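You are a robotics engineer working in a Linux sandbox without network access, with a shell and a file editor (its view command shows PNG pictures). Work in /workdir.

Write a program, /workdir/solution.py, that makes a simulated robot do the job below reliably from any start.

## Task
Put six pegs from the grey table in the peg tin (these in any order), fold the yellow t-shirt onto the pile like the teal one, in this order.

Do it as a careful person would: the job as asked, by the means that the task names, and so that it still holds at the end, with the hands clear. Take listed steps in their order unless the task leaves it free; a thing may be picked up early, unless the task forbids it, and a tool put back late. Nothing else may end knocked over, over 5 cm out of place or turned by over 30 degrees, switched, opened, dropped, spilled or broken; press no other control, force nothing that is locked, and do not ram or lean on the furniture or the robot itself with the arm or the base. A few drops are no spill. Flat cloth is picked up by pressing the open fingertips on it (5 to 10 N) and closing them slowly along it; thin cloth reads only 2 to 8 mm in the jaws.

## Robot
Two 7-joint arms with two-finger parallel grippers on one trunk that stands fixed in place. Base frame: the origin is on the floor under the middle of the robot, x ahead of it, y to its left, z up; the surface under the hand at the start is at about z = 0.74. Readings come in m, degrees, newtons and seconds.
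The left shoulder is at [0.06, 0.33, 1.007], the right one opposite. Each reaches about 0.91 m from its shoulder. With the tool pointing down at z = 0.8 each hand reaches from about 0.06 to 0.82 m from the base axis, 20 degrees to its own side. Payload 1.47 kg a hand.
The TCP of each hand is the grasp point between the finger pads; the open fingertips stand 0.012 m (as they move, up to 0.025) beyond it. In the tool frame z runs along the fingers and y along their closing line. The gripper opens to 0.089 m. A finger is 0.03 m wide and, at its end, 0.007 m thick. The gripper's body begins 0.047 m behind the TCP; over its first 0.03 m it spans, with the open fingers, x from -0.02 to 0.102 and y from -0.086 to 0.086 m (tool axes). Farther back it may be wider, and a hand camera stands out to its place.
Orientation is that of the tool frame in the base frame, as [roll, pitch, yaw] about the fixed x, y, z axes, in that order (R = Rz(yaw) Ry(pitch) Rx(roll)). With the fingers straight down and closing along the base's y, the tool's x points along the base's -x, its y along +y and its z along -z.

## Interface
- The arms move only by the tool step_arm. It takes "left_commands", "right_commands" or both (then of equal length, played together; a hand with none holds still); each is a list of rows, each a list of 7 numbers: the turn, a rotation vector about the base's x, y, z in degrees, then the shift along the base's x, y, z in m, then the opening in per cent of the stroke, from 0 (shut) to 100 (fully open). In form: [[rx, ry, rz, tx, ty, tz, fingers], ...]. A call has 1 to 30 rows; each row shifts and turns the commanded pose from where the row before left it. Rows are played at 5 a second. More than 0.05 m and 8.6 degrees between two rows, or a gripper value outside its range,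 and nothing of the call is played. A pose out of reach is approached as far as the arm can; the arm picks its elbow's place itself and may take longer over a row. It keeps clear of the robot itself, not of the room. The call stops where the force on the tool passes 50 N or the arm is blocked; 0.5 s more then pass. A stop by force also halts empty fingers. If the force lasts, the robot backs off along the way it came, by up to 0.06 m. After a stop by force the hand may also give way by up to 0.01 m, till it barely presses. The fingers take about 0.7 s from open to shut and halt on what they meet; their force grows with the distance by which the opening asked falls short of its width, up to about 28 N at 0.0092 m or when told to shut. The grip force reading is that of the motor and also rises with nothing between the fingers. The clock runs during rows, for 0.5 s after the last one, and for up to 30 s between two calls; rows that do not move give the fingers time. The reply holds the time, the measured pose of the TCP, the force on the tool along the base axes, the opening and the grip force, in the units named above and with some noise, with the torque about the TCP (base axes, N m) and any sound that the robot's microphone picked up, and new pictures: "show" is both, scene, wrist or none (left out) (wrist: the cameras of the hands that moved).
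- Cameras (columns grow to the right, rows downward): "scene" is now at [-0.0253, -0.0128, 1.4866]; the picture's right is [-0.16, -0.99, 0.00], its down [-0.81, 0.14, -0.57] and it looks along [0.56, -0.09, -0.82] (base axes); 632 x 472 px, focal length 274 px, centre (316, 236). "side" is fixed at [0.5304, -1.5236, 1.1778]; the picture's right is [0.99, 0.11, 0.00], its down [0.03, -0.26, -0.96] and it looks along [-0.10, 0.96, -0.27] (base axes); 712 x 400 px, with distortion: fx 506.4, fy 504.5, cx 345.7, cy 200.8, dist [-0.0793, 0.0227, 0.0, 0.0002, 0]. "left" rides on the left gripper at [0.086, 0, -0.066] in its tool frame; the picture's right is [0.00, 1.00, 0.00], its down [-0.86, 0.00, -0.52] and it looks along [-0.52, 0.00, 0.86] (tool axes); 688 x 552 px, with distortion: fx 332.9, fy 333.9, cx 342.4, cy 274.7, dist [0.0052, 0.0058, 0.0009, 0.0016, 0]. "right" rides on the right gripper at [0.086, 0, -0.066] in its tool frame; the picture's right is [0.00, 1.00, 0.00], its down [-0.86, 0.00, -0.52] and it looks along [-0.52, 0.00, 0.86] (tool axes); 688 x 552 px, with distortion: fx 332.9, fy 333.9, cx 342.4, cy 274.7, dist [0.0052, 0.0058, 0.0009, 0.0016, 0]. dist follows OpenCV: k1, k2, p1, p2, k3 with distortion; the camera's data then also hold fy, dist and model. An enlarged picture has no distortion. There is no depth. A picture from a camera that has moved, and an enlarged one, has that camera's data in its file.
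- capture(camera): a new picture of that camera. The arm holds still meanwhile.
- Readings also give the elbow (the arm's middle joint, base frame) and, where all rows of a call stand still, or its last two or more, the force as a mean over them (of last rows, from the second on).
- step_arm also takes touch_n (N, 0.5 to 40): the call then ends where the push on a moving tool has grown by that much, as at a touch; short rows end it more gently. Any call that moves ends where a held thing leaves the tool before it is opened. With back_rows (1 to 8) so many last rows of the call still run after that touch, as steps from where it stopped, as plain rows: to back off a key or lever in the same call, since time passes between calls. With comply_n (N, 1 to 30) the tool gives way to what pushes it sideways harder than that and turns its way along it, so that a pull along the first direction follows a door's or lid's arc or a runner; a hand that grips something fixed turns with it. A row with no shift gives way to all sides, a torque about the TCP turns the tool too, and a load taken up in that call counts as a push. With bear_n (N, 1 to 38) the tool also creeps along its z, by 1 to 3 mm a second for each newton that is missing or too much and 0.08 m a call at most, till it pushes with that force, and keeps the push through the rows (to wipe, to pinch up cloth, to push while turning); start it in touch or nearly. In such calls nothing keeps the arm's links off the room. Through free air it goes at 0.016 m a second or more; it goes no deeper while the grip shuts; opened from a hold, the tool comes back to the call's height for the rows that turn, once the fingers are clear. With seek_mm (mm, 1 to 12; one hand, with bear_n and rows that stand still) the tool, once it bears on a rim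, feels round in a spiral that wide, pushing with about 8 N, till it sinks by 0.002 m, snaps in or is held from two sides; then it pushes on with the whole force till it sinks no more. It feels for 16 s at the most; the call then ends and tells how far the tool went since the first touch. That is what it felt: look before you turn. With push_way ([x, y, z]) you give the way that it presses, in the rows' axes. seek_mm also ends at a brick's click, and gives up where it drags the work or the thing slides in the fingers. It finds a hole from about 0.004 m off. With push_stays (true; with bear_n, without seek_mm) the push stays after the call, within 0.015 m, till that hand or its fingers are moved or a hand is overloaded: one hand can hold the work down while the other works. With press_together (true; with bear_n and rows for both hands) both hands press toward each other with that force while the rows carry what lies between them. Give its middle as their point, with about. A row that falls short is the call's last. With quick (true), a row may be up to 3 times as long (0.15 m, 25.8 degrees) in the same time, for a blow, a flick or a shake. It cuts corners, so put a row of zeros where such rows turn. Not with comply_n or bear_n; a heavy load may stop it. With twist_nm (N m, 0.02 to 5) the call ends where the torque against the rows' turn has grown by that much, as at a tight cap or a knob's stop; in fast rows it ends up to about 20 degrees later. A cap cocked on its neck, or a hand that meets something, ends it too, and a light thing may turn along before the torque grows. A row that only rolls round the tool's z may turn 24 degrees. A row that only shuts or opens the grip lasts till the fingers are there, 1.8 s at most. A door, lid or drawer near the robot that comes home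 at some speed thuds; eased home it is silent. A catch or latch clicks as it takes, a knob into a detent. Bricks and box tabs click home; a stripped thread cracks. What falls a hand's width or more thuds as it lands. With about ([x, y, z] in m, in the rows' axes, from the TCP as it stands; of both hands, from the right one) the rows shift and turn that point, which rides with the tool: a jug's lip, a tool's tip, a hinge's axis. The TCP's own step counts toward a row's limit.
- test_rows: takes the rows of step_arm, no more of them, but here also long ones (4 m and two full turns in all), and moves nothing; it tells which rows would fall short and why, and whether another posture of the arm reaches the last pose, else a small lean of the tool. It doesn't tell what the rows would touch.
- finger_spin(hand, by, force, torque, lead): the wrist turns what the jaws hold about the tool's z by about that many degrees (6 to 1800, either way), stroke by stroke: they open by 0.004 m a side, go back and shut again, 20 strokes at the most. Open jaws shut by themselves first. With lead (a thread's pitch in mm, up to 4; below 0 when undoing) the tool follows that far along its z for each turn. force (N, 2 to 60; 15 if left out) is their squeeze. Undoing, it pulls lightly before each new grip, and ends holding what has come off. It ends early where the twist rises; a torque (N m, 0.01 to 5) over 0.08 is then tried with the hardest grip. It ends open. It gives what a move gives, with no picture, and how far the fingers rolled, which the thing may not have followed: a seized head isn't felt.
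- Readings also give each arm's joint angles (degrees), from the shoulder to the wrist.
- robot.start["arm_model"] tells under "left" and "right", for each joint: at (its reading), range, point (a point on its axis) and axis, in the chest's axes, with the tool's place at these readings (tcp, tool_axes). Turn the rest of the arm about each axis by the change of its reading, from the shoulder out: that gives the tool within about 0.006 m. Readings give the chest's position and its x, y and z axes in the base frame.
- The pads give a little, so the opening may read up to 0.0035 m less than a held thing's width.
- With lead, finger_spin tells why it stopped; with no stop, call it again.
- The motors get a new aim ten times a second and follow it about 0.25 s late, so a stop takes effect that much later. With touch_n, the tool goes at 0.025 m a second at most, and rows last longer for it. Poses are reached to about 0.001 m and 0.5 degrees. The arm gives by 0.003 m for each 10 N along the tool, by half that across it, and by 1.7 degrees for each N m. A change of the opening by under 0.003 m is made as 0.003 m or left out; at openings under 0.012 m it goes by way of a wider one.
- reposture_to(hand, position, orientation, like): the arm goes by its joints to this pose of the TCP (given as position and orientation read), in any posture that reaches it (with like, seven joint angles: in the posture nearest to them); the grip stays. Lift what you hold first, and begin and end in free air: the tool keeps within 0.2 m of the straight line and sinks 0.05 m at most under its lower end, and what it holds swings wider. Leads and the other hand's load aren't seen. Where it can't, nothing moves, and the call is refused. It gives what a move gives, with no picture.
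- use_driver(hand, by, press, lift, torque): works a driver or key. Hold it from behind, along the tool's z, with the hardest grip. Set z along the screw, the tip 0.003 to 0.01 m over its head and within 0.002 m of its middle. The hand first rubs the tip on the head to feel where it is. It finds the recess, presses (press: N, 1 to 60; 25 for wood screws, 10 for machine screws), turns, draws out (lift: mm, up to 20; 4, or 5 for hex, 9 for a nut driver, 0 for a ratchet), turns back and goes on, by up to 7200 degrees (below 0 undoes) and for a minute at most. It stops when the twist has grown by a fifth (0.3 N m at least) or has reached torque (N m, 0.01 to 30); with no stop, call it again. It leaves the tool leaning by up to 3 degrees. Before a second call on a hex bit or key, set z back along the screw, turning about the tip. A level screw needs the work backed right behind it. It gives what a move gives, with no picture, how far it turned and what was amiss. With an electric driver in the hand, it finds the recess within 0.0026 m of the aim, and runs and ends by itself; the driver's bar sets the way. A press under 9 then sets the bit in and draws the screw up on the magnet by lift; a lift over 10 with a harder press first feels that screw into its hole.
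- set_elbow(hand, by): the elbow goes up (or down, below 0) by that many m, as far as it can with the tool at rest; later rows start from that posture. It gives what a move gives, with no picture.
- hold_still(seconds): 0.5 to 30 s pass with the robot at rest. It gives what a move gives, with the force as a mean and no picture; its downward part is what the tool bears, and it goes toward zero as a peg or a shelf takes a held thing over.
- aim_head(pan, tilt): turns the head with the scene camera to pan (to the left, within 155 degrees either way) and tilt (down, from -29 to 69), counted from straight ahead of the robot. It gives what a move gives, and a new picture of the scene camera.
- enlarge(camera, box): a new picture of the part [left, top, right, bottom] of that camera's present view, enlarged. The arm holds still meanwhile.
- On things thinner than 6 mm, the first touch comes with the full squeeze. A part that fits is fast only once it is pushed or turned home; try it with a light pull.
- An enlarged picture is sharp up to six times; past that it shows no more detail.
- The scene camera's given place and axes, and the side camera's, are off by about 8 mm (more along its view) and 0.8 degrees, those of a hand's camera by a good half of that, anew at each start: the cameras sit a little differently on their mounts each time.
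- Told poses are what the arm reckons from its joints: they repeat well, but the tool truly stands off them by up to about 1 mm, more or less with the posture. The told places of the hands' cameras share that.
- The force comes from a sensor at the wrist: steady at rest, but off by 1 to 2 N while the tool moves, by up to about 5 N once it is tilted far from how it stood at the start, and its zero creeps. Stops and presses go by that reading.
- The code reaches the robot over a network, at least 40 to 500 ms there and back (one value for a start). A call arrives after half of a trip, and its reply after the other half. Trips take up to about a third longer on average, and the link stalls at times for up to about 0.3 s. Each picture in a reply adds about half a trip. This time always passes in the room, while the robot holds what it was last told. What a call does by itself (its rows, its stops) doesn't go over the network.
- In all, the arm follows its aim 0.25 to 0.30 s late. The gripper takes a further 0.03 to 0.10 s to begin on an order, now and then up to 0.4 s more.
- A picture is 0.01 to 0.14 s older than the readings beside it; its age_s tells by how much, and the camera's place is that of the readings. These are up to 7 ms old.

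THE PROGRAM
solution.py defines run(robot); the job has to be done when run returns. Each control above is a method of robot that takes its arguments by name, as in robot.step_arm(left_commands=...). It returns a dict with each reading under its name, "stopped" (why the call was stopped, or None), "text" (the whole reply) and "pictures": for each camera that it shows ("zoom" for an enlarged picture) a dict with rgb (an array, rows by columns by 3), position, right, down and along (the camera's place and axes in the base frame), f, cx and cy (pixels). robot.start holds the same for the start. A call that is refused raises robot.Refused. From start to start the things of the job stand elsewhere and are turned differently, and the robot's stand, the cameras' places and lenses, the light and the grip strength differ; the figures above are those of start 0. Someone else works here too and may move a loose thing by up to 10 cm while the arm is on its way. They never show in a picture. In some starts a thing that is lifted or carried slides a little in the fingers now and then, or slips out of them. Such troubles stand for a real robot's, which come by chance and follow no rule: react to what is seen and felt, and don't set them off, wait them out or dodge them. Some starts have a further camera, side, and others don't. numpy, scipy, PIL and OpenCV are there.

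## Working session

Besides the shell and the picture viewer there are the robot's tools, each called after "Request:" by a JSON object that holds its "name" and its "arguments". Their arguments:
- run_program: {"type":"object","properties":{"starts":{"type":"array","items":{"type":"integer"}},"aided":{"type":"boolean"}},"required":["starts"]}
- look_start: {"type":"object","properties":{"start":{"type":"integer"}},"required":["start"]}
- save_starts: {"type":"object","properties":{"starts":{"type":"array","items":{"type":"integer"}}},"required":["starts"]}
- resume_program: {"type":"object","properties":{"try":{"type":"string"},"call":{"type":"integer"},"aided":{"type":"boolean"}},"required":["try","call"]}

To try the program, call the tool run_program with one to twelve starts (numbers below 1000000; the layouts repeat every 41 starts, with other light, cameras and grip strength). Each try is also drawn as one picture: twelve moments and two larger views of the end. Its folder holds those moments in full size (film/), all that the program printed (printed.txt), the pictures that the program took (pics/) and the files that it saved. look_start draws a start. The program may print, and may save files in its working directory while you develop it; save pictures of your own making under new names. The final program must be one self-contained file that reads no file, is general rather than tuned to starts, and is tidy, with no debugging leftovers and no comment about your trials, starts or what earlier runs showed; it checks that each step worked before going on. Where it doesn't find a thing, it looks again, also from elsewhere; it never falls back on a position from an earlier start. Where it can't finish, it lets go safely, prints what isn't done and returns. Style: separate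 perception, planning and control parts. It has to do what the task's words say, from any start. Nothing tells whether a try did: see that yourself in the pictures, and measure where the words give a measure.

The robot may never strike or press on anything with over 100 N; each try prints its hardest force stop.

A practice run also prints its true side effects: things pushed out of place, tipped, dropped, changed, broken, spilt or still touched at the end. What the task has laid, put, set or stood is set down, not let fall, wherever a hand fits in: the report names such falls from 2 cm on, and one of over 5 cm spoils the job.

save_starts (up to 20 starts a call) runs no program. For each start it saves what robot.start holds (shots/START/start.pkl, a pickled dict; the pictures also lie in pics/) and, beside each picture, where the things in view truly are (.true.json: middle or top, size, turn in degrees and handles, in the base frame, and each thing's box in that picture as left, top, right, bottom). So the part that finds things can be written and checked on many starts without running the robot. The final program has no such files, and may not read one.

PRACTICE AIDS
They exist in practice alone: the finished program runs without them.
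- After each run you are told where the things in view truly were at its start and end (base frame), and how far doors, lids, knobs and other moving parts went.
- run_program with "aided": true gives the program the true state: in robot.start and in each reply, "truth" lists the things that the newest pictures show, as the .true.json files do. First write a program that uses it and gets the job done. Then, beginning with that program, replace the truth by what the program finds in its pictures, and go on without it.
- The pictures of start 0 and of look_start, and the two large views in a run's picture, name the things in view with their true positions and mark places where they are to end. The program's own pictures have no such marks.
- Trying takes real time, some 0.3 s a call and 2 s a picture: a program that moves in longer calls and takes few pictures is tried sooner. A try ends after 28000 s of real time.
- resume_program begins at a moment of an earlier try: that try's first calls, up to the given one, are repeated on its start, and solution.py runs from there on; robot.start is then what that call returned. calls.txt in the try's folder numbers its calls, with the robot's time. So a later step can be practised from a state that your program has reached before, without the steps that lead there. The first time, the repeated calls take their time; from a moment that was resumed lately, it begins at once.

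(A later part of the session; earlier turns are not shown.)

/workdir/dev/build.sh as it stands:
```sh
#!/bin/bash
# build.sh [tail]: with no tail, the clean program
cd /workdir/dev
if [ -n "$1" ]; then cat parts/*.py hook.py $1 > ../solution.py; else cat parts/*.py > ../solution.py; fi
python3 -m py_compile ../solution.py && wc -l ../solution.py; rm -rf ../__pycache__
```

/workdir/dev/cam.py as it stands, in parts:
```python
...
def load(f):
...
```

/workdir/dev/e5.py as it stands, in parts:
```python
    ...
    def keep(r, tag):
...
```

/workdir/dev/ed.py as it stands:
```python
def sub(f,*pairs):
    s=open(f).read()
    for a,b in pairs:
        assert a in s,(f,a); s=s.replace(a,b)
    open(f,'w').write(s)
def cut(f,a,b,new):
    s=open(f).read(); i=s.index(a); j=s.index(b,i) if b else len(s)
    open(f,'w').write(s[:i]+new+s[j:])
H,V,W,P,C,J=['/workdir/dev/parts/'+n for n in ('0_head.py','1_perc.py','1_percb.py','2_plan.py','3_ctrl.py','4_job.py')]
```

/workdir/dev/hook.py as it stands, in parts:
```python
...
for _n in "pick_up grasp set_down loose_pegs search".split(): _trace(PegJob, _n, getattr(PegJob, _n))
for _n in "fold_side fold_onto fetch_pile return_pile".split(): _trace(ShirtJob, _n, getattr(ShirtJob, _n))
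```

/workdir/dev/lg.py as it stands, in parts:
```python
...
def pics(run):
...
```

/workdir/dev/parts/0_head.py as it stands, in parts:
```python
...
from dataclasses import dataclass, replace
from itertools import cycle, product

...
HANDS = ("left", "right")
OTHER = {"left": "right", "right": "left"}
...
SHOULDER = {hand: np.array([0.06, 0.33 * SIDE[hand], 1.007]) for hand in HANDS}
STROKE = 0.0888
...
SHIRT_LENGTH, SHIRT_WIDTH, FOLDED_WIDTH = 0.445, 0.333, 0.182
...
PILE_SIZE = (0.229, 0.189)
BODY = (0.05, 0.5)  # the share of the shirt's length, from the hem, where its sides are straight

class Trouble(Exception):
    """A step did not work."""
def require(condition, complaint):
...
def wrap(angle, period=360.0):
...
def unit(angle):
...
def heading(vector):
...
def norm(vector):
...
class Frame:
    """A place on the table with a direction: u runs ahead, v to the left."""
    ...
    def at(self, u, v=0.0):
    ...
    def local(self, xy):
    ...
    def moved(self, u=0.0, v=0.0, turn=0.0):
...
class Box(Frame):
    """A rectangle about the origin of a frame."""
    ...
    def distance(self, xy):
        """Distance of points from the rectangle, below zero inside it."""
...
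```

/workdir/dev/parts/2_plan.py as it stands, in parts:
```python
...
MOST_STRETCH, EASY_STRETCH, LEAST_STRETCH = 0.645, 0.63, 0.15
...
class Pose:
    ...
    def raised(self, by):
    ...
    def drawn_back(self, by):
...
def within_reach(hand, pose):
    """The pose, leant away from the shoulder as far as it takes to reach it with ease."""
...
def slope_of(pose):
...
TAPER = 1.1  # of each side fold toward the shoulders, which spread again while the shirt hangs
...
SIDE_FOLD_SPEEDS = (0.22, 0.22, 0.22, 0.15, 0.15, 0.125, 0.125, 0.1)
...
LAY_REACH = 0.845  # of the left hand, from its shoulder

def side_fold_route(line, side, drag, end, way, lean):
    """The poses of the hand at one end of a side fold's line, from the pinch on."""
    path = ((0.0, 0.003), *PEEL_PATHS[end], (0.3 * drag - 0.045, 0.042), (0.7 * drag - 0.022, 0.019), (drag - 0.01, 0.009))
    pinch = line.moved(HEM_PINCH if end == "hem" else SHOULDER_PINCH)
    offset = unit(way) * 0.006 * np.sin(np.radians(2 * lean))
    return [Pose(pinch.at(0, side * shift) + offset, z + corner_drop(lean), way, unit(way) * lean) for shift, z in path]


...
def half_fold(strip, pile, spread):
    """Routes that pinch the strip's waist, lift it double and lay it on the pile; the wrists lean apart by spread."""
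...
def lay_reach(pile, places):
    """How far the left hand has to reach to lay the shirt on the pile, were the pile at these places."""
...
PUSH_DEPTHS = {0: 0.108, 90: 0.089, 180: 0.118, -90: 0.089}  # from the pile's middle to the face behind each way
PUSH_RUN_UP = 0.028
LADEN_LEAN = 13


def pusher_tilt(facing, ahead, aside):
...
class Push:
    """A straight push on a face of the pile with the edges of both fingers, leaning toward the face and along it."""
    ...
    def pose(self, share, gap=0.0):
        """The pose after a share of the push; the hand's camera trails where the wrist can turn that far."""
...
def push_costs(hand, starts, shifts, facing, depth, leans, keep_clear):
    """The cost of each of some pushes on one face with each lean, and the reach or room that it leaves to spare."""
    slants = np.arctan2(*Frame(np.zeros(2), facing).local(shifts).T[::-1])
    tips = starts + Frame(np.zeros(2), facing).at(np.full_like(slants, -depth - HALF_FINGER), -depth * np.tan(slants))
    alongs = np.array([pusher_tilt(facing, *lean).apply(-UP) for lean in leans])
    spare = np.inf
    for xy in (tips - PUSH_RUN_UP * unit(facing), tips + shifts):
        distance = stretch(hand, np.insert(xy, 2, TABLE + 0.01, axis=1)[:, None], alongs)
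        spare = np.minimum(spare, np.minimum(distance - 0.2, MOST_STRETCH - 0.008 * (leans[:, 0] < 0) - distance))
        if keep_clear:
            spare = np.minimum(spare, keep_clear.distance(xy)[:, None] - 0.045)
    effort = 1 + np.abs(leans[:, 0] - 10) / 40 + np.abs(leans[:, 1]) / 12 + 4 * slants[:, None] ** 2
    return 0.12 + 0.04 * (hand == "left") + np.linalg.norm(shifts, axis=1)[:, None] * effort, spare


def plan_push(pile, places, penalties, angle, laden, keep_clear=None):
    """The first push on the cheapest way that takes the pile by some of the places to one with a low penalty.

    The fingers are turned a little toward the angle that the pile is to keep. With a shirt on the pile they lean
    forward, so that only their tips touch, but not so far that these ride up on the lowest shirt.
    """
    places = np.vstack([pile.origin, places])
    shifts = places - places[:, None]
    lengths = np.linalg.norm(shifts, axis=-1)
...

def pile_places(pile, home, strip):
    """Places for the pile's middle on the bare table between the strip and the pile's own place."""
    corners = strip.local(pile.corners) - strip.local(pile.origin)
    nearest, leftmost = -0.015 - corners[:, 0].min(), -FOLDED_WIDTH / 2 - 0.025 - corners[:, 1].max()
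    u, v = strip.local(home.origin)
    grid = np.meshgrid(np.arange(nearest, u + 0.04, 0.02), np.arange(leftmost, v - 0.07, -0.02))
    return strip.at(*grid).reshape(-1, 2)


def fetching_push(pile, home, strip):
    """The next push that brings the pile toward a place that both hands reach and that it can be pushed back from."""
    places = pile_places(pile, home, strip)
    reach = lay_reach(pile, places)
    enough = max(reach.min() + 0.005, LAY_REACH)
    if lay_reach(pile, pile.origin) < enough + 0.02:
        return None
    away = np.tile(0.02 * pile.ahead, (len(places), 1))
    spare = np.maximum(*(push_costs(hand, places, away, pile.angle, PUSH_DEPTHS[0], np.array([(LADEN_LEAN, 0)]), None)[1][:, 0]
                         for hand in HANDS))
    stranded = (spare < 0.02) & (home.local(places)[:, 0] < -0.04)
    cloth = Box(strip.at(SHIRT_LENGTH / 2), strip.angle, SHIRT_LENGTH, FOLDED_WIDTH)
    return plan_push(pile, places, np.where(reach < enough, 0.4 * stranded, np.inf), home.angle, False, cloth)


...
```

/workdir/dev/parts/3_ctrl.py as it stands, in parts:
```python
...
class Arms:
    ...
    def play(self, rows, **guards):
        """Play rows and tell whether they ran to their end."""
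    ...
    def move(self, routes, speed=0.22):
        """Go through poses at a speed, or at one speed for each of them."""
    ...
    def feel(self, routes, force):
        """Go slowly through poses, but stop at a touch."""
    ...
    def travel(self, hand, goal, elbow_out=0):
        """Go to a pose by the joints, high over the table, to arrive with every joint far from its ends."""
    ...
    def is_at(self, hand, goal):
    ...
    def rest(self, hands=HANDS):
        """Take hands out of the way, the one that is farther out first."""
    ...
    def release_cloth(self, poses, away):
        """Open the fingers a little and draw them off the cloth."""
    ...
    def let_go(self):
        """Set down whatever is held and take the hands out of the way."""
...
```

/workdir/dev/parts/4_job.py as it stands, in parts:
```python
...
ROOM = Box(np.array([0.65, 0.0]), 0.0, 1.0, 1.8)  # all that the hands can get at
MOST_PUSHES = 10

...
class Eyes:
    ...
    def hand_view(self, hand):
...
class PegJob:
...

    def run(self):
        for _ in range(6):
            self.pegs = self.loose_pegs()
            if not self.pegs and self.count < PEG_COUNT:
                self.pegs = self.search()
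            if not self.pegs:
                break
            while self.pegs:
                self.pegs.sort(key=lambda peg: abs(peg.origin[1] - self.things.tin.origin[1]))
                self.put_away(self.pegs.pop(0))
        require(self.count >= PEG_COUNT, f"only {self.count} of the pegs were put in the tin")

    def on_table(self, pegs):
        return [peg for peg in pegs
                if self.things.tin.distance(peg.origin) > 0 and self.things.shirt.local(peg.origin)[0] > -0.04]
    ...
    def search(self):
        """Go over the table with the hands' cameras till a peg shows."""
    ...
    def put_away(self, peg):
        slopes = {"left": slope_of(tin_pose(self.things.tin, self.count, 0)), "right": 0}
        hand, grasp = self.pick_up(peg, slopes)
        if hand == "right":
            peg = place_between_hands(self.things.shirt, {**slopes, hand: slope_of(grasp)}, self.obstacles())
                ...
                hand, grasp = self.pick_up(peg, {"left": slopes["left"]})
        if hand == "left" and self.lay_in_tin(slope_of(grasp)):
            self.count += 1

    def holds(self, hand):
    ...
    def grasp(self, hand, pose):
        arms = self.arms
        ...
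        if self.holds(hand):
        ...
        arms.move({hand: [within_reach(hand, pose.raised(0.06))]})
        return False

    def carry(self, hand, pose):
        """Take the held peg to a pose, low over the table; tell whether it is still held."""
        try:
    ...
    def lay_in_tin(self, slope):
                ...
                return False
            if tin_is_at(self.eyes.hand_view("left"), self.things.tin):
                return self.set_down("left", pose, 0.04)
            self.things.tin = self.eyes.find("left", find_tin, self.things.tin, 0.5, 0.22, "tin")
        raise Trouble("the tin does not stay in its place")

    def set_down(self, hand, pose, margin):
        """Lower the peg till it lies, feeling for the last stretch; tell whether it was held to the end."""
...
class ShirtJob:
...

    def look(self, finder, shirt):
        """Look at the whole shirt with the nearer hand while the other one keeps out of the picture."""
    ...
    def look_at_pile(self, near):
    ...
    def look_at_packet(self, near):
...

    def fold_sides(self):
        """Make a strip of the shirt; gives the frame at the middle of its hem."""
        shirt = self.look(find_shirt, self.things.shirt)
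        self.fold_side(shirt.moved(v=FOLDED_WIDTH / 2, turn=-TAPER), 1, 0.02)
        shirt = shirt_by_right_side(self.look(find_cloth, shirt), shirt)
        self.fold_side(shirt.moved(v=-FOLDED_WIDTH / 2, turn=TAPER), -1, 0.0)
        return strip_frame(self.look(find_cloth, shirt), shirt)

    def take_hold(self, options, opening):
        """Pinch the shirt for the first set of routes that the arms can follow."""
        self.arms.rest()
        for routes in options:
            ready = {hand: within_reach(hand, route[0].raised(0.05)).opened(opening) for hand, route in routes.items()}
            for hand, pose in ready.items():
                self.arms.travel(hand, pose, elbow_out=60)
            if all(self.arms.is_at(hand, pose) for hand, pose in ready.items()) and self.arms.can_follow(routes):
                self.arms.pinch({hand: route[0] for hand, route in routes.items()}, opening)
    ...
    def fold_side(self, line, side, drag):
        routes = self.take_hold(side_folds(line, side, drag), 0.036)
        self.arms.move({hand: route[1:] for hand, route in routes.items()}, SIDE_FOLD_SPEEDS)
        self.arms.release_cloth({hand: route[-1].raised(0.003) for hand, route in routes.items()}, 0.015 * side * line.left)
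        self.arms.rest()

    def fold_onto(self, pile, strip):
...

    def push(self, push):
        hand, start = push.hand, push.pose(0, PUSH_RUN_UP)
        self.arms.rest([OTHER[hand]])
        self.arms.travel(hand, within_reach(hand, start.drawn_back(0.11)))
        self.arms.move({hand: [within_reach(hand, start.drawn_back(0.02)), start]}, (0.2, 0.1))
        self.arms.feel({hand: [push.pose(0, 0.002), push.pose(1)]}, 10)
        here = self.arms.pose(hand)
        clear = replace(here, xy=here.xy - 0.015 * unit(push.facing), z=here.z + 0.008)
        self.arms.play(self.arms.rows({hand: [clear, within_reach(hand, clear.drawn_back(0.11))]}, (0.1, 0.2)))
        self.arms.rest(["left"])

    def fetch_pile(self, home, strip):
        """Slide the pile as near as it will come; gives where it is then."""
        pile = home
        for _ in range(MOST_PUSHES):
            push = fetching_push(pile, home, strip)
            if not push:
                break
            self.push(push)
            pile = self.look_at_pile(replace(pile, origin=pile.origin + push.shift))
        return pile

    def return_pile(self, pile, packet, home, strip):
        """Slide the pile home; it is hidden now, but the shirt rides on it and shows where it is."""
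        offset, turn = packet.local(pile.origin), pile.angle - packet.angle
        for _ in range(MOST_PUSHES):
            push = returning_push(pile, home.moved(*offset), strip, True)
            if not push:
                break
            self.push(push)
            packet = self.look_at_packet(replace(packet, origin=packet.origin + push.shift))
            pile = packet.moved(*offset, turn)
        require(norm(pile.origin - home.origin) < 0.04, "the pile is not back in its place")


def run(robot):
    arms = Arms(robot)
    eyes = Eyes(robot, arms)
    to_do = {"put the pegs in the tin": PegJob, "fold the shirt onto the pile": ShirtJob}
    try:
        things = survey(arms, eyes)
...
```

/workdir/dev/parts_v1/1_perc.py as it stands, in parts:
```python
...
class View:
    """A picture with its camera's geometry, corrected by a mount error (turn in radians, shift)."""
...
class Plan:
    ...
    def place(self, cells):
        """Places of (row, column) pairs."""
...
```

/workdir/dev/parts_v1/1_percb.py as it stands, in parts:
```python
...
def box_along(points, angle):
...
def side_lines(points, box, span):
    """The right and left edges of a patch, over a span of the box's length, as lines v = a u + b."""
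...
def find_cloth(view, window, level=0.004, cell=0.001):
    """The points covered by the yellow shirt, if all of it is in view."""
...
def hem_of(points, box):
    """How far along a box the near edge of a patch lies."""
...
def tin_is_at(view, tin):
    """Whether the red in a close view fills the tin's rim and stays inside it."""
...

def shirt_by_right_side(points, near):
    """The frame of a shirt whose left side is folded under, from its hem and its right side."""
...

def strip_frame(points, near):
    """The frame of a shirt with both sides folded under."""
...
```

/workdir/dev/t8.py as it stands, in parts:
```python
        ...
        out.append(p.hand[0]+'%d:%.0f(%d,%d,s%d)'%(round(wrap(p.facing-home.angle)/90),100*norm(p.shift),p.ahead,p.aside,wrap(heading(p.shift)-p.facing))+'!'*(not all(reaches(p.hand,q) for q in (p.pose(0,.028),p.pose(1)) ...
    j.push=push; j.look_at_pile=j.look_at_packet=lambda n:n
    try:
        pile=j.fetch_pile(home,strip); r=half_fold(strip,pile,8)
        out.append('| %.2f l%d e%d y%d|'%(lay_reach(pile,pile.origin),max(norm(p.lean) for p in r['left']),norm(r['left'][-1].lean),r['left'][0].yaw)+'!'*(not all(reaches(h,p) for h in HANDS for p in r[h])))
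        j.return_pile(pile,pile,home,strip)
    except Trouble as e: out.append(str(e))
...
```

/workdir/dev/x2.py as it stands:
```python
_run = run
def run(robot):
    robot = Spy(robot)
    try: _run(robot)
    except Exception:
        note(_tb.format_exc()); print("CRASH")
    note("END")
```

```bash
cd /workdir/dev; cp -r parts parts_v2; cat > e1.py <<'E'
from ed import *
sub(P,
("""        spare = np.minimum(spare, np.minimum(distance - 0.2, MOST_STRETCH - 0.008 * (leans[:, 0] < 0) - distance))
""","""        spare = np.minimum(spare, np.minimum(distance - 0.2, MOST_STRETCH - 0.008 * (leans[:, 0] < 0) - distance))
        spare = np.minimum(spare, np.linalg.norm(xy - SHOULDER[OTHER[hand]][:2], axis=1)[:, None] - 0.265)
"""),
("LADEN_LEAN = 13\n","""LADEN_LEAN = 13
CREEP = 0.06  # the share of its way by which a shirt on the sliding pile runs ahead of it
"""))
cut(P,"def plan_push(","def pile_places(",'''def push_graph(pile, places, laden, keep_clear=None, barred=()):
    """The cost of the best push from each place to each other one (0 for none), and how those from the first place go.

    With a shirt on the pile the fingers lean forward, so that only their tips touch, but not so far that these
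    ride up on the lowest shirt. Barred are pushes from the first place for which the hand found no way.
    """
    shifts = places - places[:, None]
    lengths, ways = np.linalg.norm(shifts, axis=-1), np.degrees(np.arctan2(shifts[..., 1], shifts[..., 0]))
    aheads = (LADEN_LEAN,) if laden else (-20, -10, 0, 10)
    leans = np.array(list(product(aheads, (0, 5, -5, 10, -10, 20, -20, 30, -30, 40, -40))))
    costs, firsts = np.full_like(lengths, np.inf), {}
    for hand, (face, depth) in product(HANDS, PUSH_DEPTHS.items()):
        facing = pile.angle + face
        straight = (np.abs(wrap(ways - facing)) < (33 if face % 180 else 22)) & (lengths > 0.004)
        straight[0] &= not any(push.hand == hand and abs(wrap(push.facing - facing)) < 45 for push in barred)
        rows, columns = np.nonzero(straight)
        cost, spare = push_costs(hand, places[rows], shifts[rows, columns], facing, depth, leans, keep_clear)
        cost += 0.4 * ((spare < 0.02) & (rows[:, None] > 0))  # later pushes start only about where they are planned to
        cost[spare < 0.006] = np.inf
        better = cost.min(axis=1) < costs[rows, columns]
        costs[rows[better], columns[better]] = cost.min(axis=1)[better]
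        firsts.update({columns[i]: (hand, face, *leans[cost[i].argmin()]) for i in np.flatnonzero(better & (rows == 0))})
    return np.where(np.isfinite(costs), costs, 0), firsts


def plan_push(pile, places, penalties, angle, laden, keep_clear, barred):
    """The first push on the cheapest way that takes the pile by some of the places to one with a low penalty.

    The fingers are turned a little toward the angle that the pile is to keep.
    """
    places = np.vstack([pile.origin, places])
    costs, firsts = push_graph(pile, places, laden, keep_clear, barred)
    totals, previous = dijkstra(costs, indices=0, return_predecessors=True)
    step = 1 + np.argmin(totals[1:] + penalties)
    if not np.isfinite(totals[step] + penalties[step - 1]):
        return None
    while previous[step]:
        step = previous[step]
    hand, face, ahead, aside = firsts[step]
    shift, facing, depth = places[step] - pile.origin, pile.angle + face, PUSH_DEPTHS[face]
    offset = -depth * np.tan(np.radians(heading(shift) - facing))
    room = PILE_SIZE[int(face % 180 == 0)] - 2 * abs(offset) - 0.036
    level = (0.004 if laden else 0.01) / max(abs(np.sin(np.radians(aside))), 0.01) - 0.007
    opening = np.clip(min(level, room), 0.013, 0.078 if laden else STROKE)
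    longest = 0.07 if opening < 0.04 else 0.15 if abs(offset) > 0.025 else 0.25
    return Push(hand, Frame(pile.origin, facing).at(-depth, offset), shift * min(1, longest / norm(shift)),
                facing + np.clip(wrap(angle - pile.angle), -5, 5), ahead, aside, opening)


''')
cut(P,"def fetching_push(",None,'''def fetching_push(pile, home, strip, barred):
    """The next push that brings the pile toward a place that both hands reach and that it can be pushed back from."""
    places = pile_places(pile, home, strip)
    reach = lay_reach(pile, places)
    enough = max(reach.min() + 0.005, LAY_REACH)
    if lay_reach(pile, pile.origin) < enough + 0.02:
        return None
    way_back = dijkstra(push_graph(pile, np.vstack([home.origin, places]), True)[0].T, indices=0)[1:]
    penalties = np.where(reach < enough, np.minimum(1.5 * way_back, 10), np.inf)
    cloth = Box(strip.at(SHIRT_LENGTH / 2), strip.angle, SHIRT_LENGTH, FOLDED_WIDTH)
    return plan_push(pile, places, penalties, home.angle, False, cloth, barred)


def returning_push(pile, home, strip, laden, barred):
    """The next push that takes the pile toward its own place."""
    miss = norm(pile.origin - home.origin)
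    if miss < 0.012:
        return None
    near_home = home.at(*np.meshgrid(*[(0, -0.008, 0.008, -0.016, 0.016)] * 2)).reshape(-1, 2)
    places = np.vstack([near_home, pile_places(pile, home, strip)])
    misses = np.linalg.norm(places - home.origin, axis=1)
    return plan_push(pile, places, np.where(misses < miss - 0.006, 12 * misses, np.inf), home.angle, laden, None, barred)


def laying_place(pile, home):
    """Where on the pile to lay the shirt, so that it is in the middle once the pile has slid home."""
    return pile.moved(*np.clip(-CREEP * pile.local(home.origin), (-0.009, -0.013), (0.009, 0.013)))
''')
E
python3 e1.py; sed -n '/^class ShirtJob/,$p' parts/4_job.py | wc -l; python3 - <<'E'
import sys,re,glob
for f in sorted(glob.glob('/workdir/dev/parts/[012]*.py')): exec(open(f).read())
from cam import load
from lg import pics
num=r'(-?[\d.]+)'
def box(txt):
    g=[float(x or 0) for x in re.search(rf'[BF]\({num},{num} a{num}(?: {num}x{num})?',txt).groups()]
    return Box(np.array(g[:2]),*g[2:])
for run in sorted(glob.glob('/workdir/runs/01[24]_start*')):
    t,PP=pics(run); mounts=[np.array(eval(l.split('-> ')[-1])) for l in t.split('\n') if l.startswith('calibrate') and not l.endswith('None')]
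    M=dict(zip(('right','left'),mounts)); out=[run[-12:]]
    for pat in ('^shirt_by_right_side.*-> F.*$','^strip_frame.*-> F.*$'):
        m=re.search(pat,t,re.M)
        if not m: continue
        b=box(m[0].split('->')[1]); f=PP[int(list(re.finditer(r'#(\d+) PIC.*',t[:m.start()]))[-1][1])]
        pts=find_cloth(View(load(f),M.get(f.split('_')[-1][:-4],np.zeros(6))),Box(b.at(0.22),b.angle,.75,.75))
        u,v=b.local(pts).T
        mm=lambda a:np.round(1000*np.array(a)).astype(int).tolist()
        out.append(('L',mm([v[(u>a)&(u<a+.11)].max() for a in (0,.11,.22,.33)])))
        if 'strip' in pat: out.append(('R',mm([-v[(u>a)&(u<a+.11)].min() for a in (0,.11,.22,.33)]),mm([u.min(),u.max()])))
    print(*out)
E
```

```text
115
012_start131 ('L', [78, 81, 86, 91]) ('L', [88, 84, 88, 95]) ('R', [95, 86, 86, 86], [-4, 440])
012_start135 ('L', [88, 86, 86, 87]) ('L', [86, 82, 86, 89]) ('R', [85, 84, 83, 86], [-2, 436])
012_start138 ('L', [118, 85, 85, 86]) ('L', [115, 87, 88, 89]) ('R', [95, 87, 87, 86], [-8, 427])
012_start143 ('L', [84, 86, 87, 87]) ('L', [86, 87, 86, 89]) ('R', [91, 85, 86, 87], [-8, 438])
012_start144 ('L', [81, 85, 85, 87]) ('L', [87, 87, 89, 90]) ('R', [86, 86, 88, 89], [-2, 445])
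012_start145 ('L', [80, 77, 78, 81]) ('L', [86, 83, 86, 90]) ('R', [85, 84, 82, 81], [-5, 440])
012_start146 ('L', [86, 84, 83, 87]) ('L', [95, 89, 88, 91]) ('R', [90, 89, 87, 87], [-2, 443])
012_start149 ('L', [90, 87, 83, 84]) ('L', [87, 84, 85, 88]) ('R', [86, 85, 84, 83], [-3, 441])
012_start151 ('L', [84, 83, 82, 82]) ('L', [86, 85, 89, 95]) ('R', [91, 86, 86, 86], [-2, 445])
012_start160
012_start161 ('L', [79, 77, 78, 84]) ('L', [84, 81, 84, 91]) ('R', [82, 81, 80, 78], [-4, 440])
012_start163 ('L', [83, 85, 87, 89]) ('L', [86, 84, 87, 91]) ('R', [86, 84, 84, 86], [-3, 443])
014_start168 ('L', [89, 89, 88, 85]) ('L', [86, 83, 83, 83]) ('R', [88, 83, 82, 84], [-2, 446])
014_start175 ('L', [84, 85, 85, 82]) ('L', [88, 86, 83, 83]) ('R', [87, 85, 83, 82], [-4, 443])
014_start176 ('L', [86, 83, 82, 79]) ('L', [89, 82, 81, 79]) ('R', [86, 83, 81, 79], [-2, 444])
014_start179 ('L', [84, 84, 82, 79]) ('L', [86, 82, 82, 82]) ('R', [84, 83, 81, 80], [-5, 440])
014_start180 ('L', [85, 84, 81, 80]) ('L', [88, 83, 81, 83]) ('R', [85, 82, 80, 79], [-4, 442])
014_start184 ('L', [87, 85, 81, 78]) ('L', [90, 84, 80, 82]) ('R', [88, 83, 81, 77], [-6, 442])
014_start186 ('L', [83, 78, 75, 73]) ('L', [94, 83, 79, 75]) ('R', [93, 85, 78, 78], [-4, 440])
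014_start187 ('L', [87, 85, 81, 83]) ('L', [86, 80, 81, 84]) ('R', [80, 80, 79, 76], [-2, 443])
014_start190 ('L', [82, 77, 76, 81]) ('L', [86, 79, 77, 82]) ('R', [83, 80, 78, 76], [-3, 440])
014_start192 ('L', [87, 87, 83, 81]) ('L', [90, 83, 80, 81]) ('R', [84, 84, 82, 80], [-3, 445])
014_start196 ('L', [88, 87, 82, 79]) ('L', [89, 87, 82, 81]) ('R', [92, 85, 82, 79], [-6, 442])
014_start201 ('L', [85, 86, 86, 89]) ('L', [91, 90, 88, 90]) ('R', [90, 89, 88, 88], [-6, 439])
```

```bash
cd /workdir; cat runs/0*/log.txt | grep "TEXT" | sed -e 's/[0-9.]\+/N/g' -e 's/left\|right/H/g' | cut -c1-150 | sort | uniq -c | sort -rn | head -20; ls runs | sed 's/_start.*//' | uniq -c | tr '\n' ' '; grep -l "set_down.*False\|grasp.*-> False" runs/0*/log.txt | tr '\n' ' '
```

```text
    232    TEXT stopped in row N (H hand): the force on the tool changed by as much as was asked; the commanded pose now lies on the row's line, as far along 
    135    TEXT H hand out of reach, approached as far as the arm can: row N (row N: the arm would meet the other arm; short by N m and N degrees)
     94    TEXT every row is in reach
     19    TEXT H hand would fall short: row N, N, N, N, N (row N: the arm is stretched; short by N m and N degrees; no clear posture reaches the last pose fr
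      5    TEXT stops so far: N, the hardest at N N
      5    TEXT H hand would fall short: row N, N, N, N, N (row N: joint N at its end (N is at the shoulder); short by N m and N degrees; no clear posture rea
      5    TEXT H hand would fall short: row N (row N: the arm would meet the other arm; short by N m and N degrees; another posture of the arm reaches the la
      5    TEXT H hand out of reach, approached as far as the arm can: row N (row N: joint N at its end (N is at the shoulder); short by N m and N degrees)
      4    TEXT H hand would fall short: row N, N, N, N (row N: the arm is stretched; short by N m and N degrees; no clear posture reaches the last pose from 
      4    TEXT H hand would fall short: row N, N (row N: the arm would meet the other arm; short by N m and N degrees; another posture of the arm reaches the
      3    TEXT stopped in row N (H hand): the force on the tool passed its limit at N N (the readings are from after the stop); the commanded pose is now the
      2    TEXT stopped in row N (H hand): the held thing H the tool; the commanded pose is now the measured one
      2    TEXT H hand would fall short: row N, N, N, N (row N: joint N at its end (N is at the shoulder); short by N m and N degrees; no clear posture reache
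      1    TEXT N stopped in row N (H hand): the force on the tool changed by as much as was asked; the commanded pose now lies on the row's line, as far alon
      1    TEXT N H hand out of reach, approached as far as the arm can: row N (row N: the arm would meet the other arm; short by N m and N degrees)
      1    TEXT H hand out of reach, approached as far as the arm can: row N (row N: the arm is stretched; short by N m and N degrees)
      1 004       1 005       3 006       8 008      12 009      12 010      12 011      12 012       3 013      12 014 runs/011_start119/log.txt runs/011_start83/log.txt runs/012_start149/log.txt runs/014_start175/log.txt runs/014_start180/log.txt 
```

```bash
cd /workdir; grep -B3 -A4 "held thing" runs/0*/log.txt | sed -e 's/ q\[[^]]*\]//g' -e 's/runs.//' -e 's/.log.txt//' | cut -c1-210; grep -B4 "set_down.*False\|grasp.*-> False" runs/01[24]*/log.txt | sed -e 's/ q\[[^]]*\]//g' -e 's/runs.//' -e 's/.log.txt//' | cut -c1-190; grep -c "tin_is_at.*False" runs/01[24]*/log.txt | grep -v ":0"
```

```text
012_start138-  #211 t374 r1073  r15 P(0.539,-0.060,0.103 y-60 l10,-17 o0.0888) F[-0.2,-0.6,-0.2]
012_start138-  #212 t377 r1130  r16 P(0.641,-0.228,0.004 y-60 l10,-17 o0.0904) F[-3.1,3.3,8.8]
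012_start138-  #213 t379 r1142  r4 P(0.623,-0.206,0.054 y-60 l10,-17 o0.0888) F[0.0,-0.7,0.1]
012_start138:   TEXT stopped in row 3 (right hand): the held thing left the tool; the commanded pose is now the measured one
012_start138-  #214 t383 r1148  r19 P(0.300,-0.550,0.281 y60 l-0,0 o0.0888) F[-0.2,0.3,0.1]
012_start138-  #215 t384 r1150 REPOSTURE right [-40, -30, -2, 132, -1, 78, -102] None
012_start138-  #216 t385 r1151  r1 P(0.300,-0.550,0.280 y60 l0,-0 o0.0888) F[0.0,0.2,0.0]
012_start138-END
--
012_start146-  #245 t450 r1204  r15 P(0.513,-0.078,0.101 y-89 l0,-20 o0.0888) F[0.4,1.0,0.9]
012_start146-  #246 t455 r1270  r22 P(0.562,-0.349,0.008 y-88 l1,-19 o0.0916) F[-1.4,10.0,17.4]
012_start146-  #247 t457 r1280  r4 P(0.552,-0.324,0.075 y-89 l-0,-21 o0.0888) F[0.3,0.5,0.3]
012_start146:   TEXT stopped in row 4 (right hand): the held thing left the tool; the commanded pose is now the measured one
012_start146-  #248 t462 r1287  r22 P(0.299,-0.551,0.280 y60 l-0,0 o0.0888) F[0.9,0.7,0.3]
012_start146-  #249 t463 r1289 REPOSTURE right [-40, -30, -2, 132, -1, 78, -102] None
012_start146-  #250 t464 r1291  r1 P(0.300,-0.550,0.281 y60 l-0,-0 o0.0888) F[0.5,0.0,0.6]
012_start146-END
012_start149-  #112 t213 r324 ['touch_n'] r4 P(0.488,-0.577,0.003 y-25 l0,-0 o0.0363) F[-0.3,-0.2,-0.6]
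012_start149-  #113 t214 r326  r2 P(0.487,-0.577,0.003 y-25 l0,-0 o0.0) F[-0.2,0.0,-0.2]
012_start149-  #114 t216 r328  r2 P(0.487,-0.577,0.003 y-25 l0,-0 o0.036) F[-0.2,-0.1,-0.3]
012_start149-  #115 t218 r329  r2 P(0.487,-0.576,0.063 y-25 l0,-0 o0.036) F[-0.7,-0.1,-0.1]
012_start149:grasp [right,P(0.487,-0.577,0.003 y-25 l0,-0 o0.036)] -> False
--
014_start175-  #73 t109 r213 ['touch_n'] l4 P(0.501,0.533,0.004 y35 l8,6 o0.0364) F[-0.2,-0.2,-0.1]
014_start175-  #74 t111 r216  l2 P(0.501,0.533,0.004 y35 l8,6 o0.0) F[-0.1,-0.2,-0.1]
014_start175-  #75 t112 r218  l2 P(0.501,0.533,0.004 y35 l8,6 o0.036) F[-0.2,-0.2,0.0]
014_start175-  #76 t113 r220  l2 P(0.502,0.533,0.065 y35 l8,6 o0.036) F[-0.6,-0.2,0.0]
014_start175:grasp [left,P(0.501,0.533,0.005 y35 l8,6 o0.036)] -> False
--
014_start180-  #42 t59 r120 ['touch_n'] l4 P(0.363,0.434,0.008 y-8 l20,-2 o0.0357) F[-0.5,-0.3,0.6]
014_start180-  #43 t60 r122  l2 P(0.363,0.433,0.008 y-8 l20,-3 o0.0) F[-0.8,-0.4,0.7]
014_start180-  #44 t62 r124  l2 P(0.363,0.433,0.008 y-8 l20,-2 o0.036) F[-0.8,-0.5,0.6]
014_start180-  #45 t63 r127  l2 P(0.362,0.434,0.066 y-7 l20,-3 o0.036) F[-0.9,-0.2,0.6]
014_start180:grasp [left,P(0.363,0.433,0.007 y-8 l20,-3 o0.036)] -> False
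```

```bash
cd /workdir/dev; python3 -c "
import json,collections
L=json.load(open('layouts.json')); print(len(L), collections.Counter(len(T['pegs']) for T in L.values()), list(L['0']))"
cat > e2.py <<'E'
from ed import *
sub(W,("""def strip_frame(""",'''def overhang(points, line, side):
    """How far cloth stands out to one side of a fold line."""
    return float(np.percentile(side * line.local(points)[:, 1], 99.9))


def pile_under(packet, laid, pile):
    """Where the hidden pile is now, from how the shirt has moved since it was laid on it."""
    carried = packet.moved(*laid.local(pile.origin), pile.angle - laid.angle)
    return replace(pile, origin=carried.origin - CREEP * (carried.origin - pile.origin), angle=carried.angle)


def lies_neatly(packet, pile):
    return np.abs(np.abs(pile.local(packet.corners)) - np.array(PILE_SIZE) / 2).max() < 0.025


def strip_frame('''))
sub(P,("CREEP = 0.06  # the share of its way by which a shirt on the sliding pile runs ahead of it\n",""),
("def side_fold_route(",'''def fold_line(shirt, side):
    return shirt.moved(v=side * FOLDED_WIDTH / 2, turn=-side * TAPER)


def side_fold_route('''))
sub(H,("BODY = (","CREEP = 0.06  # the share of its way by which a shirt on the sliding pile runs ahead of it\nBODY = ("))
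sub(J,("MOST_PUSHES = 10","MOST_PUSHES = 14"),
("""        if hand == "left" and self.lay_in_tin(slope_of(grasp)):
            self.count += 1
""","""        if hand == "left":
            self.lay_in_tin(slope_of(grasp))
            self.count += int(self.things.tin.distance(self.arms.pose(hand).xy) < 0)
"""),
("""                return False
            if tin_is_at(self.eyes.hand_view("left"), self.things.tin):
                return self.set_down("left", pose, 0.04)
""","""                return
            if tin_is_at(self.eyes.hand_view("left"), self.things.tin):
                self.set_down("left", pose, 0.04)
                return
"""))
cut(J,"    def run(self):\n        strip","    def look(self",'''    def run(self):
        strip = self.fold_sides()
        self.arms.rest(["left"])
        home = self.look_at_pile(self.things.pile)
        pile = self.slide(home, partial(fetching_push, home, strip), self.look_at_pile)
        try:
            self.fold_onto(laying_place(pile, home), strip)
        except Trouble:
            self.arms.let_go()
            self.slide(self.look_at_pile(pile), partial(returning_push, home, strip, False), self.look_at_pile)
            raise
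        self.return_pile(pile, home, strip)

''')
cut(J,"    def fold_sides(self):","    def take_hold",'''    def fold_sides(self):
        """Make a strip of the shirt, folding a side anew where it stands out; gives the frame at the middle of its hem."""
        shirt = self.look(find_shirt, self.things.shirt)
        for side, drag in ((1, 0.02), (-1, 0.0)):
            for _ in range(3):
                line = fold_line(shirt, side)
                self.fold_side(line, side, drag)
                cloth = self.look(find_cloth, shirt)
                shirt = shirt_by_right_side(cloth, shirt) if side > 0 else shirt_by_left_fold(cloth, shirt)
                if overhang(cloth, fold_line(shirt, side), side) < 0.02:
                    break
            else:
                raise Trouble("a side of the shirt does not stay folded")
        return strip_frame(cloth, shirt)

''')
cut(J,"    def push(self, push):","def run(robot)",'''    def push(self, push):
        """Make a push, as far as it goes lightly; tell whether the hand found its way to the pile."""
        arms, hand, start = self.arms, push.hand, push.pose(0, PUSH_RUN_UP)
        ready = within_reach(hand, start.drawn_back(0.11))
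        arms.rest([OTHER[hand]])
        arms.travel(hand, ready)
        if arms.is_at(hand, ready):
            arms.move({hand: [within_reach(hand, start.drawn_back(0.02)), start]}, (0.2, 0.1))
        arrived = arms.is_at(hand, start)
        if arrived:
            arms.feel({hand: [push.pose(0, 0.002), push.pose(1)]}, 13)
            here = arms.pose(hand)
            clear = replace(here, xy=here.xy - 0.015 * unit(push.facing), z=here.z + 0.008)
            arms.play(arms.rows({hand: [clear, within_reach(hand, clear.drawn_back(0.11))]}, (0.1, 0.2)))
        arms.rest(["left"])
        return arrived

    def slide(self, pile, plan, look):
        """Push the pile and look again for as long as the plan has a push for it; gives where it is then."""
        barred = []
        for _ in range(MOST_PUSHES):
            push = plan(pile, barred)
            if not push:
                break
            if self.push(push):
                pile, barred = look(replace(pile, origin=pile.origin + push.shift)), []
            else:
                barred.append(push)
        return pile

    def return_pile(self, pile, home, strip):
        """Slide the pile home; it is hidden now, but the shirt rides on it and shows where it is."""
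        packets = [self.look_at_packet(pile)]

        def look(near):
            packets.append(self.look_at_packet(near))
            return pile_under(packets[-1], packets[0], pile)

        goal = home.moved(*(packets[0].local(pile.origin) - CREEP * pile.local(home.origin)))
        end = self.slide(pile, partial(returning_push, goal, strip, True), look)
        require(norm(end.origin - home.origin) < 0.04, "the pile is not back in its place")
        require(lies_neatly(packets[-1], end), "the shirt does not lie neatly on the pile")


''')
sub(P,("def fetching_push(pile, home, strip, barred)","def fetching_push(home, strip, pile, barred)"),("def returning_push(pile, home, strip, laden, barred)","def returning_push(home, strip, laden, pile, barred)"))
sub(H,("from itertools","from functools import partial\nfrom itertools"))
sub(W,("def overhang(",'''def shirt_by_left_fold(points, near):
    """The frame of a shirt whose left side is folded under, from its hem and that fold."""
    left = side_lines(points, box_along(points, near.angle), (0.1, 0.8))[1]
    box = box_along(points, near.angle + np.degrees(np.arctan(left[0])) + TAPER)
    fold = np.polyval(side_lines(points, box, (0.1, 0.8))[1], -box.length / 2)
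    return Frame(box.at(hem_of(points, box), fold - FOLDED_WIDTH / 2), box.angle)


def overhang('''))
E
python3 e2.py; grep -n "TAPER" parts/*.py
```

```text
41 Counter({6: 41}) ['tin', 'shirt', 'pegs', 'teal']
parts/1_percb.py:200:    box = box_along(points, near.angle + np.degrees(np.arctan(left[0])) + TAPER)
parts/2_plan.py:195:TAPER = 1.1  # of each side fold toward the shoulders, which spread again while the shirt hangs
parts/2_plan.py:213:    return shirt.moved(v=side * FOLDED_WIDTH / 2, turn=-side * TAPER)
```

```bash
cd /workdir/dev; cat > e3.py <<'E'
from ed import *
cut(W,"def shirt_by_right_side(","def overhang(",'''def shirt_by_side(points, near, side, half_width):
    """The frame of a partly folded shirt, from its hem and the side that was left alone."""
    edge = side_lines(points, box_along(points, near.angle), BODY)[side > 0]
    box = box_along(points, near.angle + np.degrees(np.arctan(edge[0])))
    edge = side_lines(points, box, BODY)[side > 0]
    return Frame(box.at(hem_of(points, box), edge[1] - side * half_width), box.angle)


''')
sub(J,("""        for side, drag in ((1, 0.02), (-1, 0.0)):
            for _ in range(3):
                line = fold_line(shirt, side)
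                self.fold_side(line, side, drag)
""","""        for side, drag, other_half in ((1, 0.02, SHIRT_WIDTH / 2), (-1, 0.0, FOLDED_WIDTH / 2)):
            for _ in range(3):
                self.fold_side(fold_line(shirt, side), side, drag)
"""),("shirt_by_right_side(cloth, shirt) if side > 0 else shirt_by_left_fold(cloth, shirt)","shirt_by_side(cloth, shirt, -side, other_half)"),
("""        self.arms.move({hand: route[1:] for hand, route in routes.items()}, SIDE_FOLD_SPEEDS)
        self.arms.release_cloth({hand: route[-1].raised(0.003) for hand, route in routes.items()}, 0.015 * side * line.left)
""","""        if not self.arms.play(self.arms.rows({hand: route[1:] for hand, route in routes.items()}, SIDE_FOLD_SPEEDS)):
            self.arms.feel({hand: route[-1:] for hand, route in routes.items()}, 5)
        self.arms.release_cloth({hand: self.arms.pose(hand).raised(0.003) for hand in routes}, 0.015 * side * line.left)
"""))
sub('hook.py',("shirt_by_right_side","shirt_by_side overhang lies_neatly laying_place pile_under"),("fetch_pile return_pile","push return_pile"))
sub('ev.py',("shirt_by_right_side","shirt_by_side"))
sub('t8.py',("j.push=push;","j.push=lambda p:push(p) or True;"),("pile=j.fetch_pile(home,strip); r=half_fold(strip,pile,8)","pile=j.slide(home,partial(fetching_push,home,strip),lambda n:n); r=half_fold(strip,laying_place(pile,home),8)"),("j.return_pile(pile,pile,home,strip)","e=j.slide(pile,partial(returning_push,home,strip,True),lambda n:n); out.append('miss%d'%(1000*norm(e.origin-home.origin)))"))
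E
python3 e3.py; python3 t8.py | cut -d' ' -f1,4- | cut -c1-190; cat mock2.py | head -40
```

```text
0 r1:18(10,0,s3) r-2:10(-20,0,s-12) | 0.84 l41 e8 y90| r-1:20(13,0,s4) r0:9(13,0,s-1) miss0
1 r1:17(10,0,s7) | 0.84 l42 e8 y90| r-1:17(13,0,s7) miss0
2 r1:14(10,0,s6) | 0.84 l41 e8 y90| r-1:14(13,0,s6) miss0
3 r1:12(10,0,s2) | 0.84 l42 e8 y86| r-1:12(13,0,s2) miss0
4 r1:18(10,0,s11) r-2:8(-10,0,s-4) | 0.83 l40 e8 y90| r0:10(13,0,s-1) r-1:18(13,0,s4) miss0
5 r1:12(10,0,s9) | 0.84 l43 e8 y92| r-1:12(13,0,s9) miss0
6 r1:15(10,0,s26) r-2:4(-20,-5,s11) | 0.84 l42 e8 y88| r-1:12(13,0,s3) r0:9(13,0,s-4) miss0
7 r1:15(10,0,s15) r-2:15(-10,0,s-5) | 0.84 l41 e8 y90| r-1:15(13,0,s22) r0:7(13,10,s-8) r0:6(13,0,s-8) miss0
8 r-2:8(-20,0,s3) r1:22(10,0,s8) | 0.84 l39 e8 y90| r-1:20(13,0,s3) r0:10(13,0,s-8) miss0
9 r-2:14(-10,0,s-6) r1:10(10,0,s6) | 0.84 l40 e7 y90| r0:15(13,0,s-5) r-1:10(13,0,s1) miss0
10 r1:20(10,0,s7) | 0.84 l41 e7 y90| r-1:20(13,0,s7) miss0
11 r1:13(10,0,s7) | 0.84 l42 e8 y90| r-1:13(13,0,s7) miss0
12 r1:7(-20,-40,s1) r1:7(-20,-30,s20) r1:10(-20,-10,s20) r-2:13(-20,0,s-1) | 0.84 l41 e11 y80| r0:16(13,0,s-5) r-1:22(13,0,s6) miss0
13 r1:10(10,0,s14) r-2:12(-20,0,s-2) | 0.84 l42 e7 y90| r0:15(13,0,s-8) r-1:8(13,0,s2) miss0
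14 r1:15(10,0,s24) r1:6(10,0,s24) | 0.84 l40 e8 y90| r-1:15(13,0,s24) r-1:6(13,0,s24) miss0
15 r1:6(0,0,s6) | 0.84 l41 e13 y79| r-1:6(13,0,s6) miss0
16 r1:15(10,0,s16) | 0.86 l48 e8 y90| r-1:15(13,0,s16) miss0
17 r1:15(10,0,s24) r1:9(10,0,s24) | 0.84 l39 e8 y90| r-1:15(13,0,s24) r-1:9(13,0,s24) miss0
18 r1:8(10,0,s15) | 0.84 l44 e8 y90| r-1:8(13,0,s15) miss0
19 r1:16(10,0,s12) | 0.84 l41 e8 y90| r-1:16(13,0,s12) miss0
20 r-1:7(-10,30,s-26) r1:14(10,-5,s30) r-2:4(-20,-20,s-6) r-2:13(-20,0,s1) | 0.84 l41 e7 y90| r0:25(13,0,s-12) r0:3(13,0,s-12) miss0
21 | 0.79 l32 e7 y90| miss0
22 r1:23(0,-10,s10) | 0.84 l43 e8 y90| r-1:23(13,0,s10) miss0
23 r1:15(0,-10,s16) r-2:16(-20,0,s-9) | 0.84 l39 e8 y90| r-1:14(13,0,s8) r0:18(13,0,s-9) miss0
24 r1:10(10,0,s2) | 0.84 l43 e7 y90| r-1:10(13,0,s2) miss0
25 r1:22(10,0,s2) | 0.84 l40 e8 y89| r-1:22(13,0,s2) miss0
26 r1:7(10,-20,s25) r1:14(10,-5,s19) r-2:10(-20,0,s0) | 0.84 l41 e8 y90| r-1:18(13,0,s6) r0:16(13,0,s-5) miss0
27 r1:22(-20,0,s12) | 0.84 l42 e8 y87| r-1:22(13,0,s12) miss0
28 r1:13(10,0,s7) | 0.84 l39 e21 y74| r-1:13(13,0,s7) miss0
29 r1:14(10,0,s18) | 0.84 l43 e7 y90| r-1:14(13,0,s18) miss0
30 r-2:9(-20,0,s9) r1:22(10,0,s7) | 0.84 l39 e7 y90| r-1:20(13,0,s8) r0:9(13,0,s-3) miss0
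31 | 0.81 l35 e11 y76| miss0
32 r1:15(10,0,s9) | 0.84 l40 e8 y90| r-1:15(13,0,s9) miss0
33 r1:11(10,0,s4) | 0.84 l41 e7 y90| r-1:11(13,0,s4) miss0
34 r1:13(10,0,s4) | 0.83 l41 e8 y89| r-1:13(13,0,s4) miss0
35 r-2:13(-20,0,s-13) | 0.84 l41 e8 y90| r0:13(13,0,s-13) miss0
36 r1:16(10,0,s0) | 0.84 l41 e8 y82| r-1:16(13,0,s0) miss0
37 r-2:15(-20,-5,s-19) r-2:9(10,0,s-19) | 0.84 l42 e7 y90| r0:15(13,0,s-19) r0:9(13,0,s-19) miss0
38 r1:17(-20,0,s5) | 0.84 l41 e15 y76| r-1:17(13,0,s5) miss0
39 r1:14(10,0,s8) | 0.84 l42 e7 y90| r-1:14(13,0,s8) miss0
40 | 0.86 l48 e7 y87| miss0
28.877926349639893
# dry run of the shirt job and peg job with fake perception
import sys,json,numpy as np,os
sys.path.insert(0,'/workdir/dev'); os.chdir('/tmp')
from mock import Mock
import glob
for f in sorted(glob.glob('/workdir/dev/parts/*.py')): exec(open(f).read())
L=json.load(open('/workdir/dev/layouts.json'))
class M(Mock):
    def step_arm(s,**k):
        json.dumps(k); st=Mock.step_arm(s,**k)
        for h in HANDS:
            if k.get(h+'_commands'):
                g=k[h+'_commands'][-1][6]; st[h+'_opening']=g/100*STROKE if g else 0.015
        return st
    def test_rows(s,**k):
        json.dumps(k); assert all(len(v)<=30 for v in k.values()),[len(v) for v in k.values()]; return {'text':'ok'}
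    def reposture_to(s,**k):
        json.dumps(k); h=k['hand']; s.st=dict(s.st); s.st[h+'_position']=k['position']; s.st[h+'_orientation']=k['orientation']; s.st[h+'_joint angles']=k['like']; return s.st
for n in sys.argv[1:]:
    T=L[n]; r=M(int(n)); arms=Arms(r); eyes=Eyes(r,arms)
    sh=Frame(np.array(T['shirt'][:2]),T['shirt'][2]).moved(-.232); tin=Box(np.array(T['tin'][:2]),T['tin'][2],.16,.15); pile=Box(np.array(T['teal'][:2]),T['teal'][2],.214,.177)
    th=Things(sh,tin,pile); arms.rest()
    find_pegs=lambda v,w:[cur[0]]; tin_is_at=lambda *a:True; lies_by_cloth=lambda *a:False
    pj=PegJob(arms,eyes,th); pk=pj.pick_up; cur=[None]
    def pick(p,s): cur[0]=p; return pk(p,s)
    pj.pick_up=pick
    for p in T['pegs']: pj.put_away(Box(np.array(p[:2]),p[2],.098,.015))
    print('pegs',pj.count,r.st['time_s'])
    find_shirt=lambda v,w:sh; find_cloth=lambda v,w:1; shirt_by_right_side=lambda p,n:sh.moved(v=.023); strip_frame=lambda p,n:n
    find_pile=find_packet=lambda v,w:replace(pile,origin=w.origin,angle=w.angle)
    ShirtJob(arms,eyes,th).run(); arms.let_go(); print(n,'ok',r.st['time_s'])
```

```bash
cd /workdir/dev; sed -i 's/shirt_by_right_side=lambda p,n:sh.moved(v=.023)/shirt_by_side=lambda *a:sh.moved(v=.023); overhang=lambda *a:0/' mock2.py; python3 mock2.py 37 4 2>&1 | tail; ./build.sh x2.py
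```

```text
pegs 6 109.89999999999992
37 ok 319.7
pegs 6 121.29999999999987
4 ok 223.79999999999995
1386 ../solution.py
```

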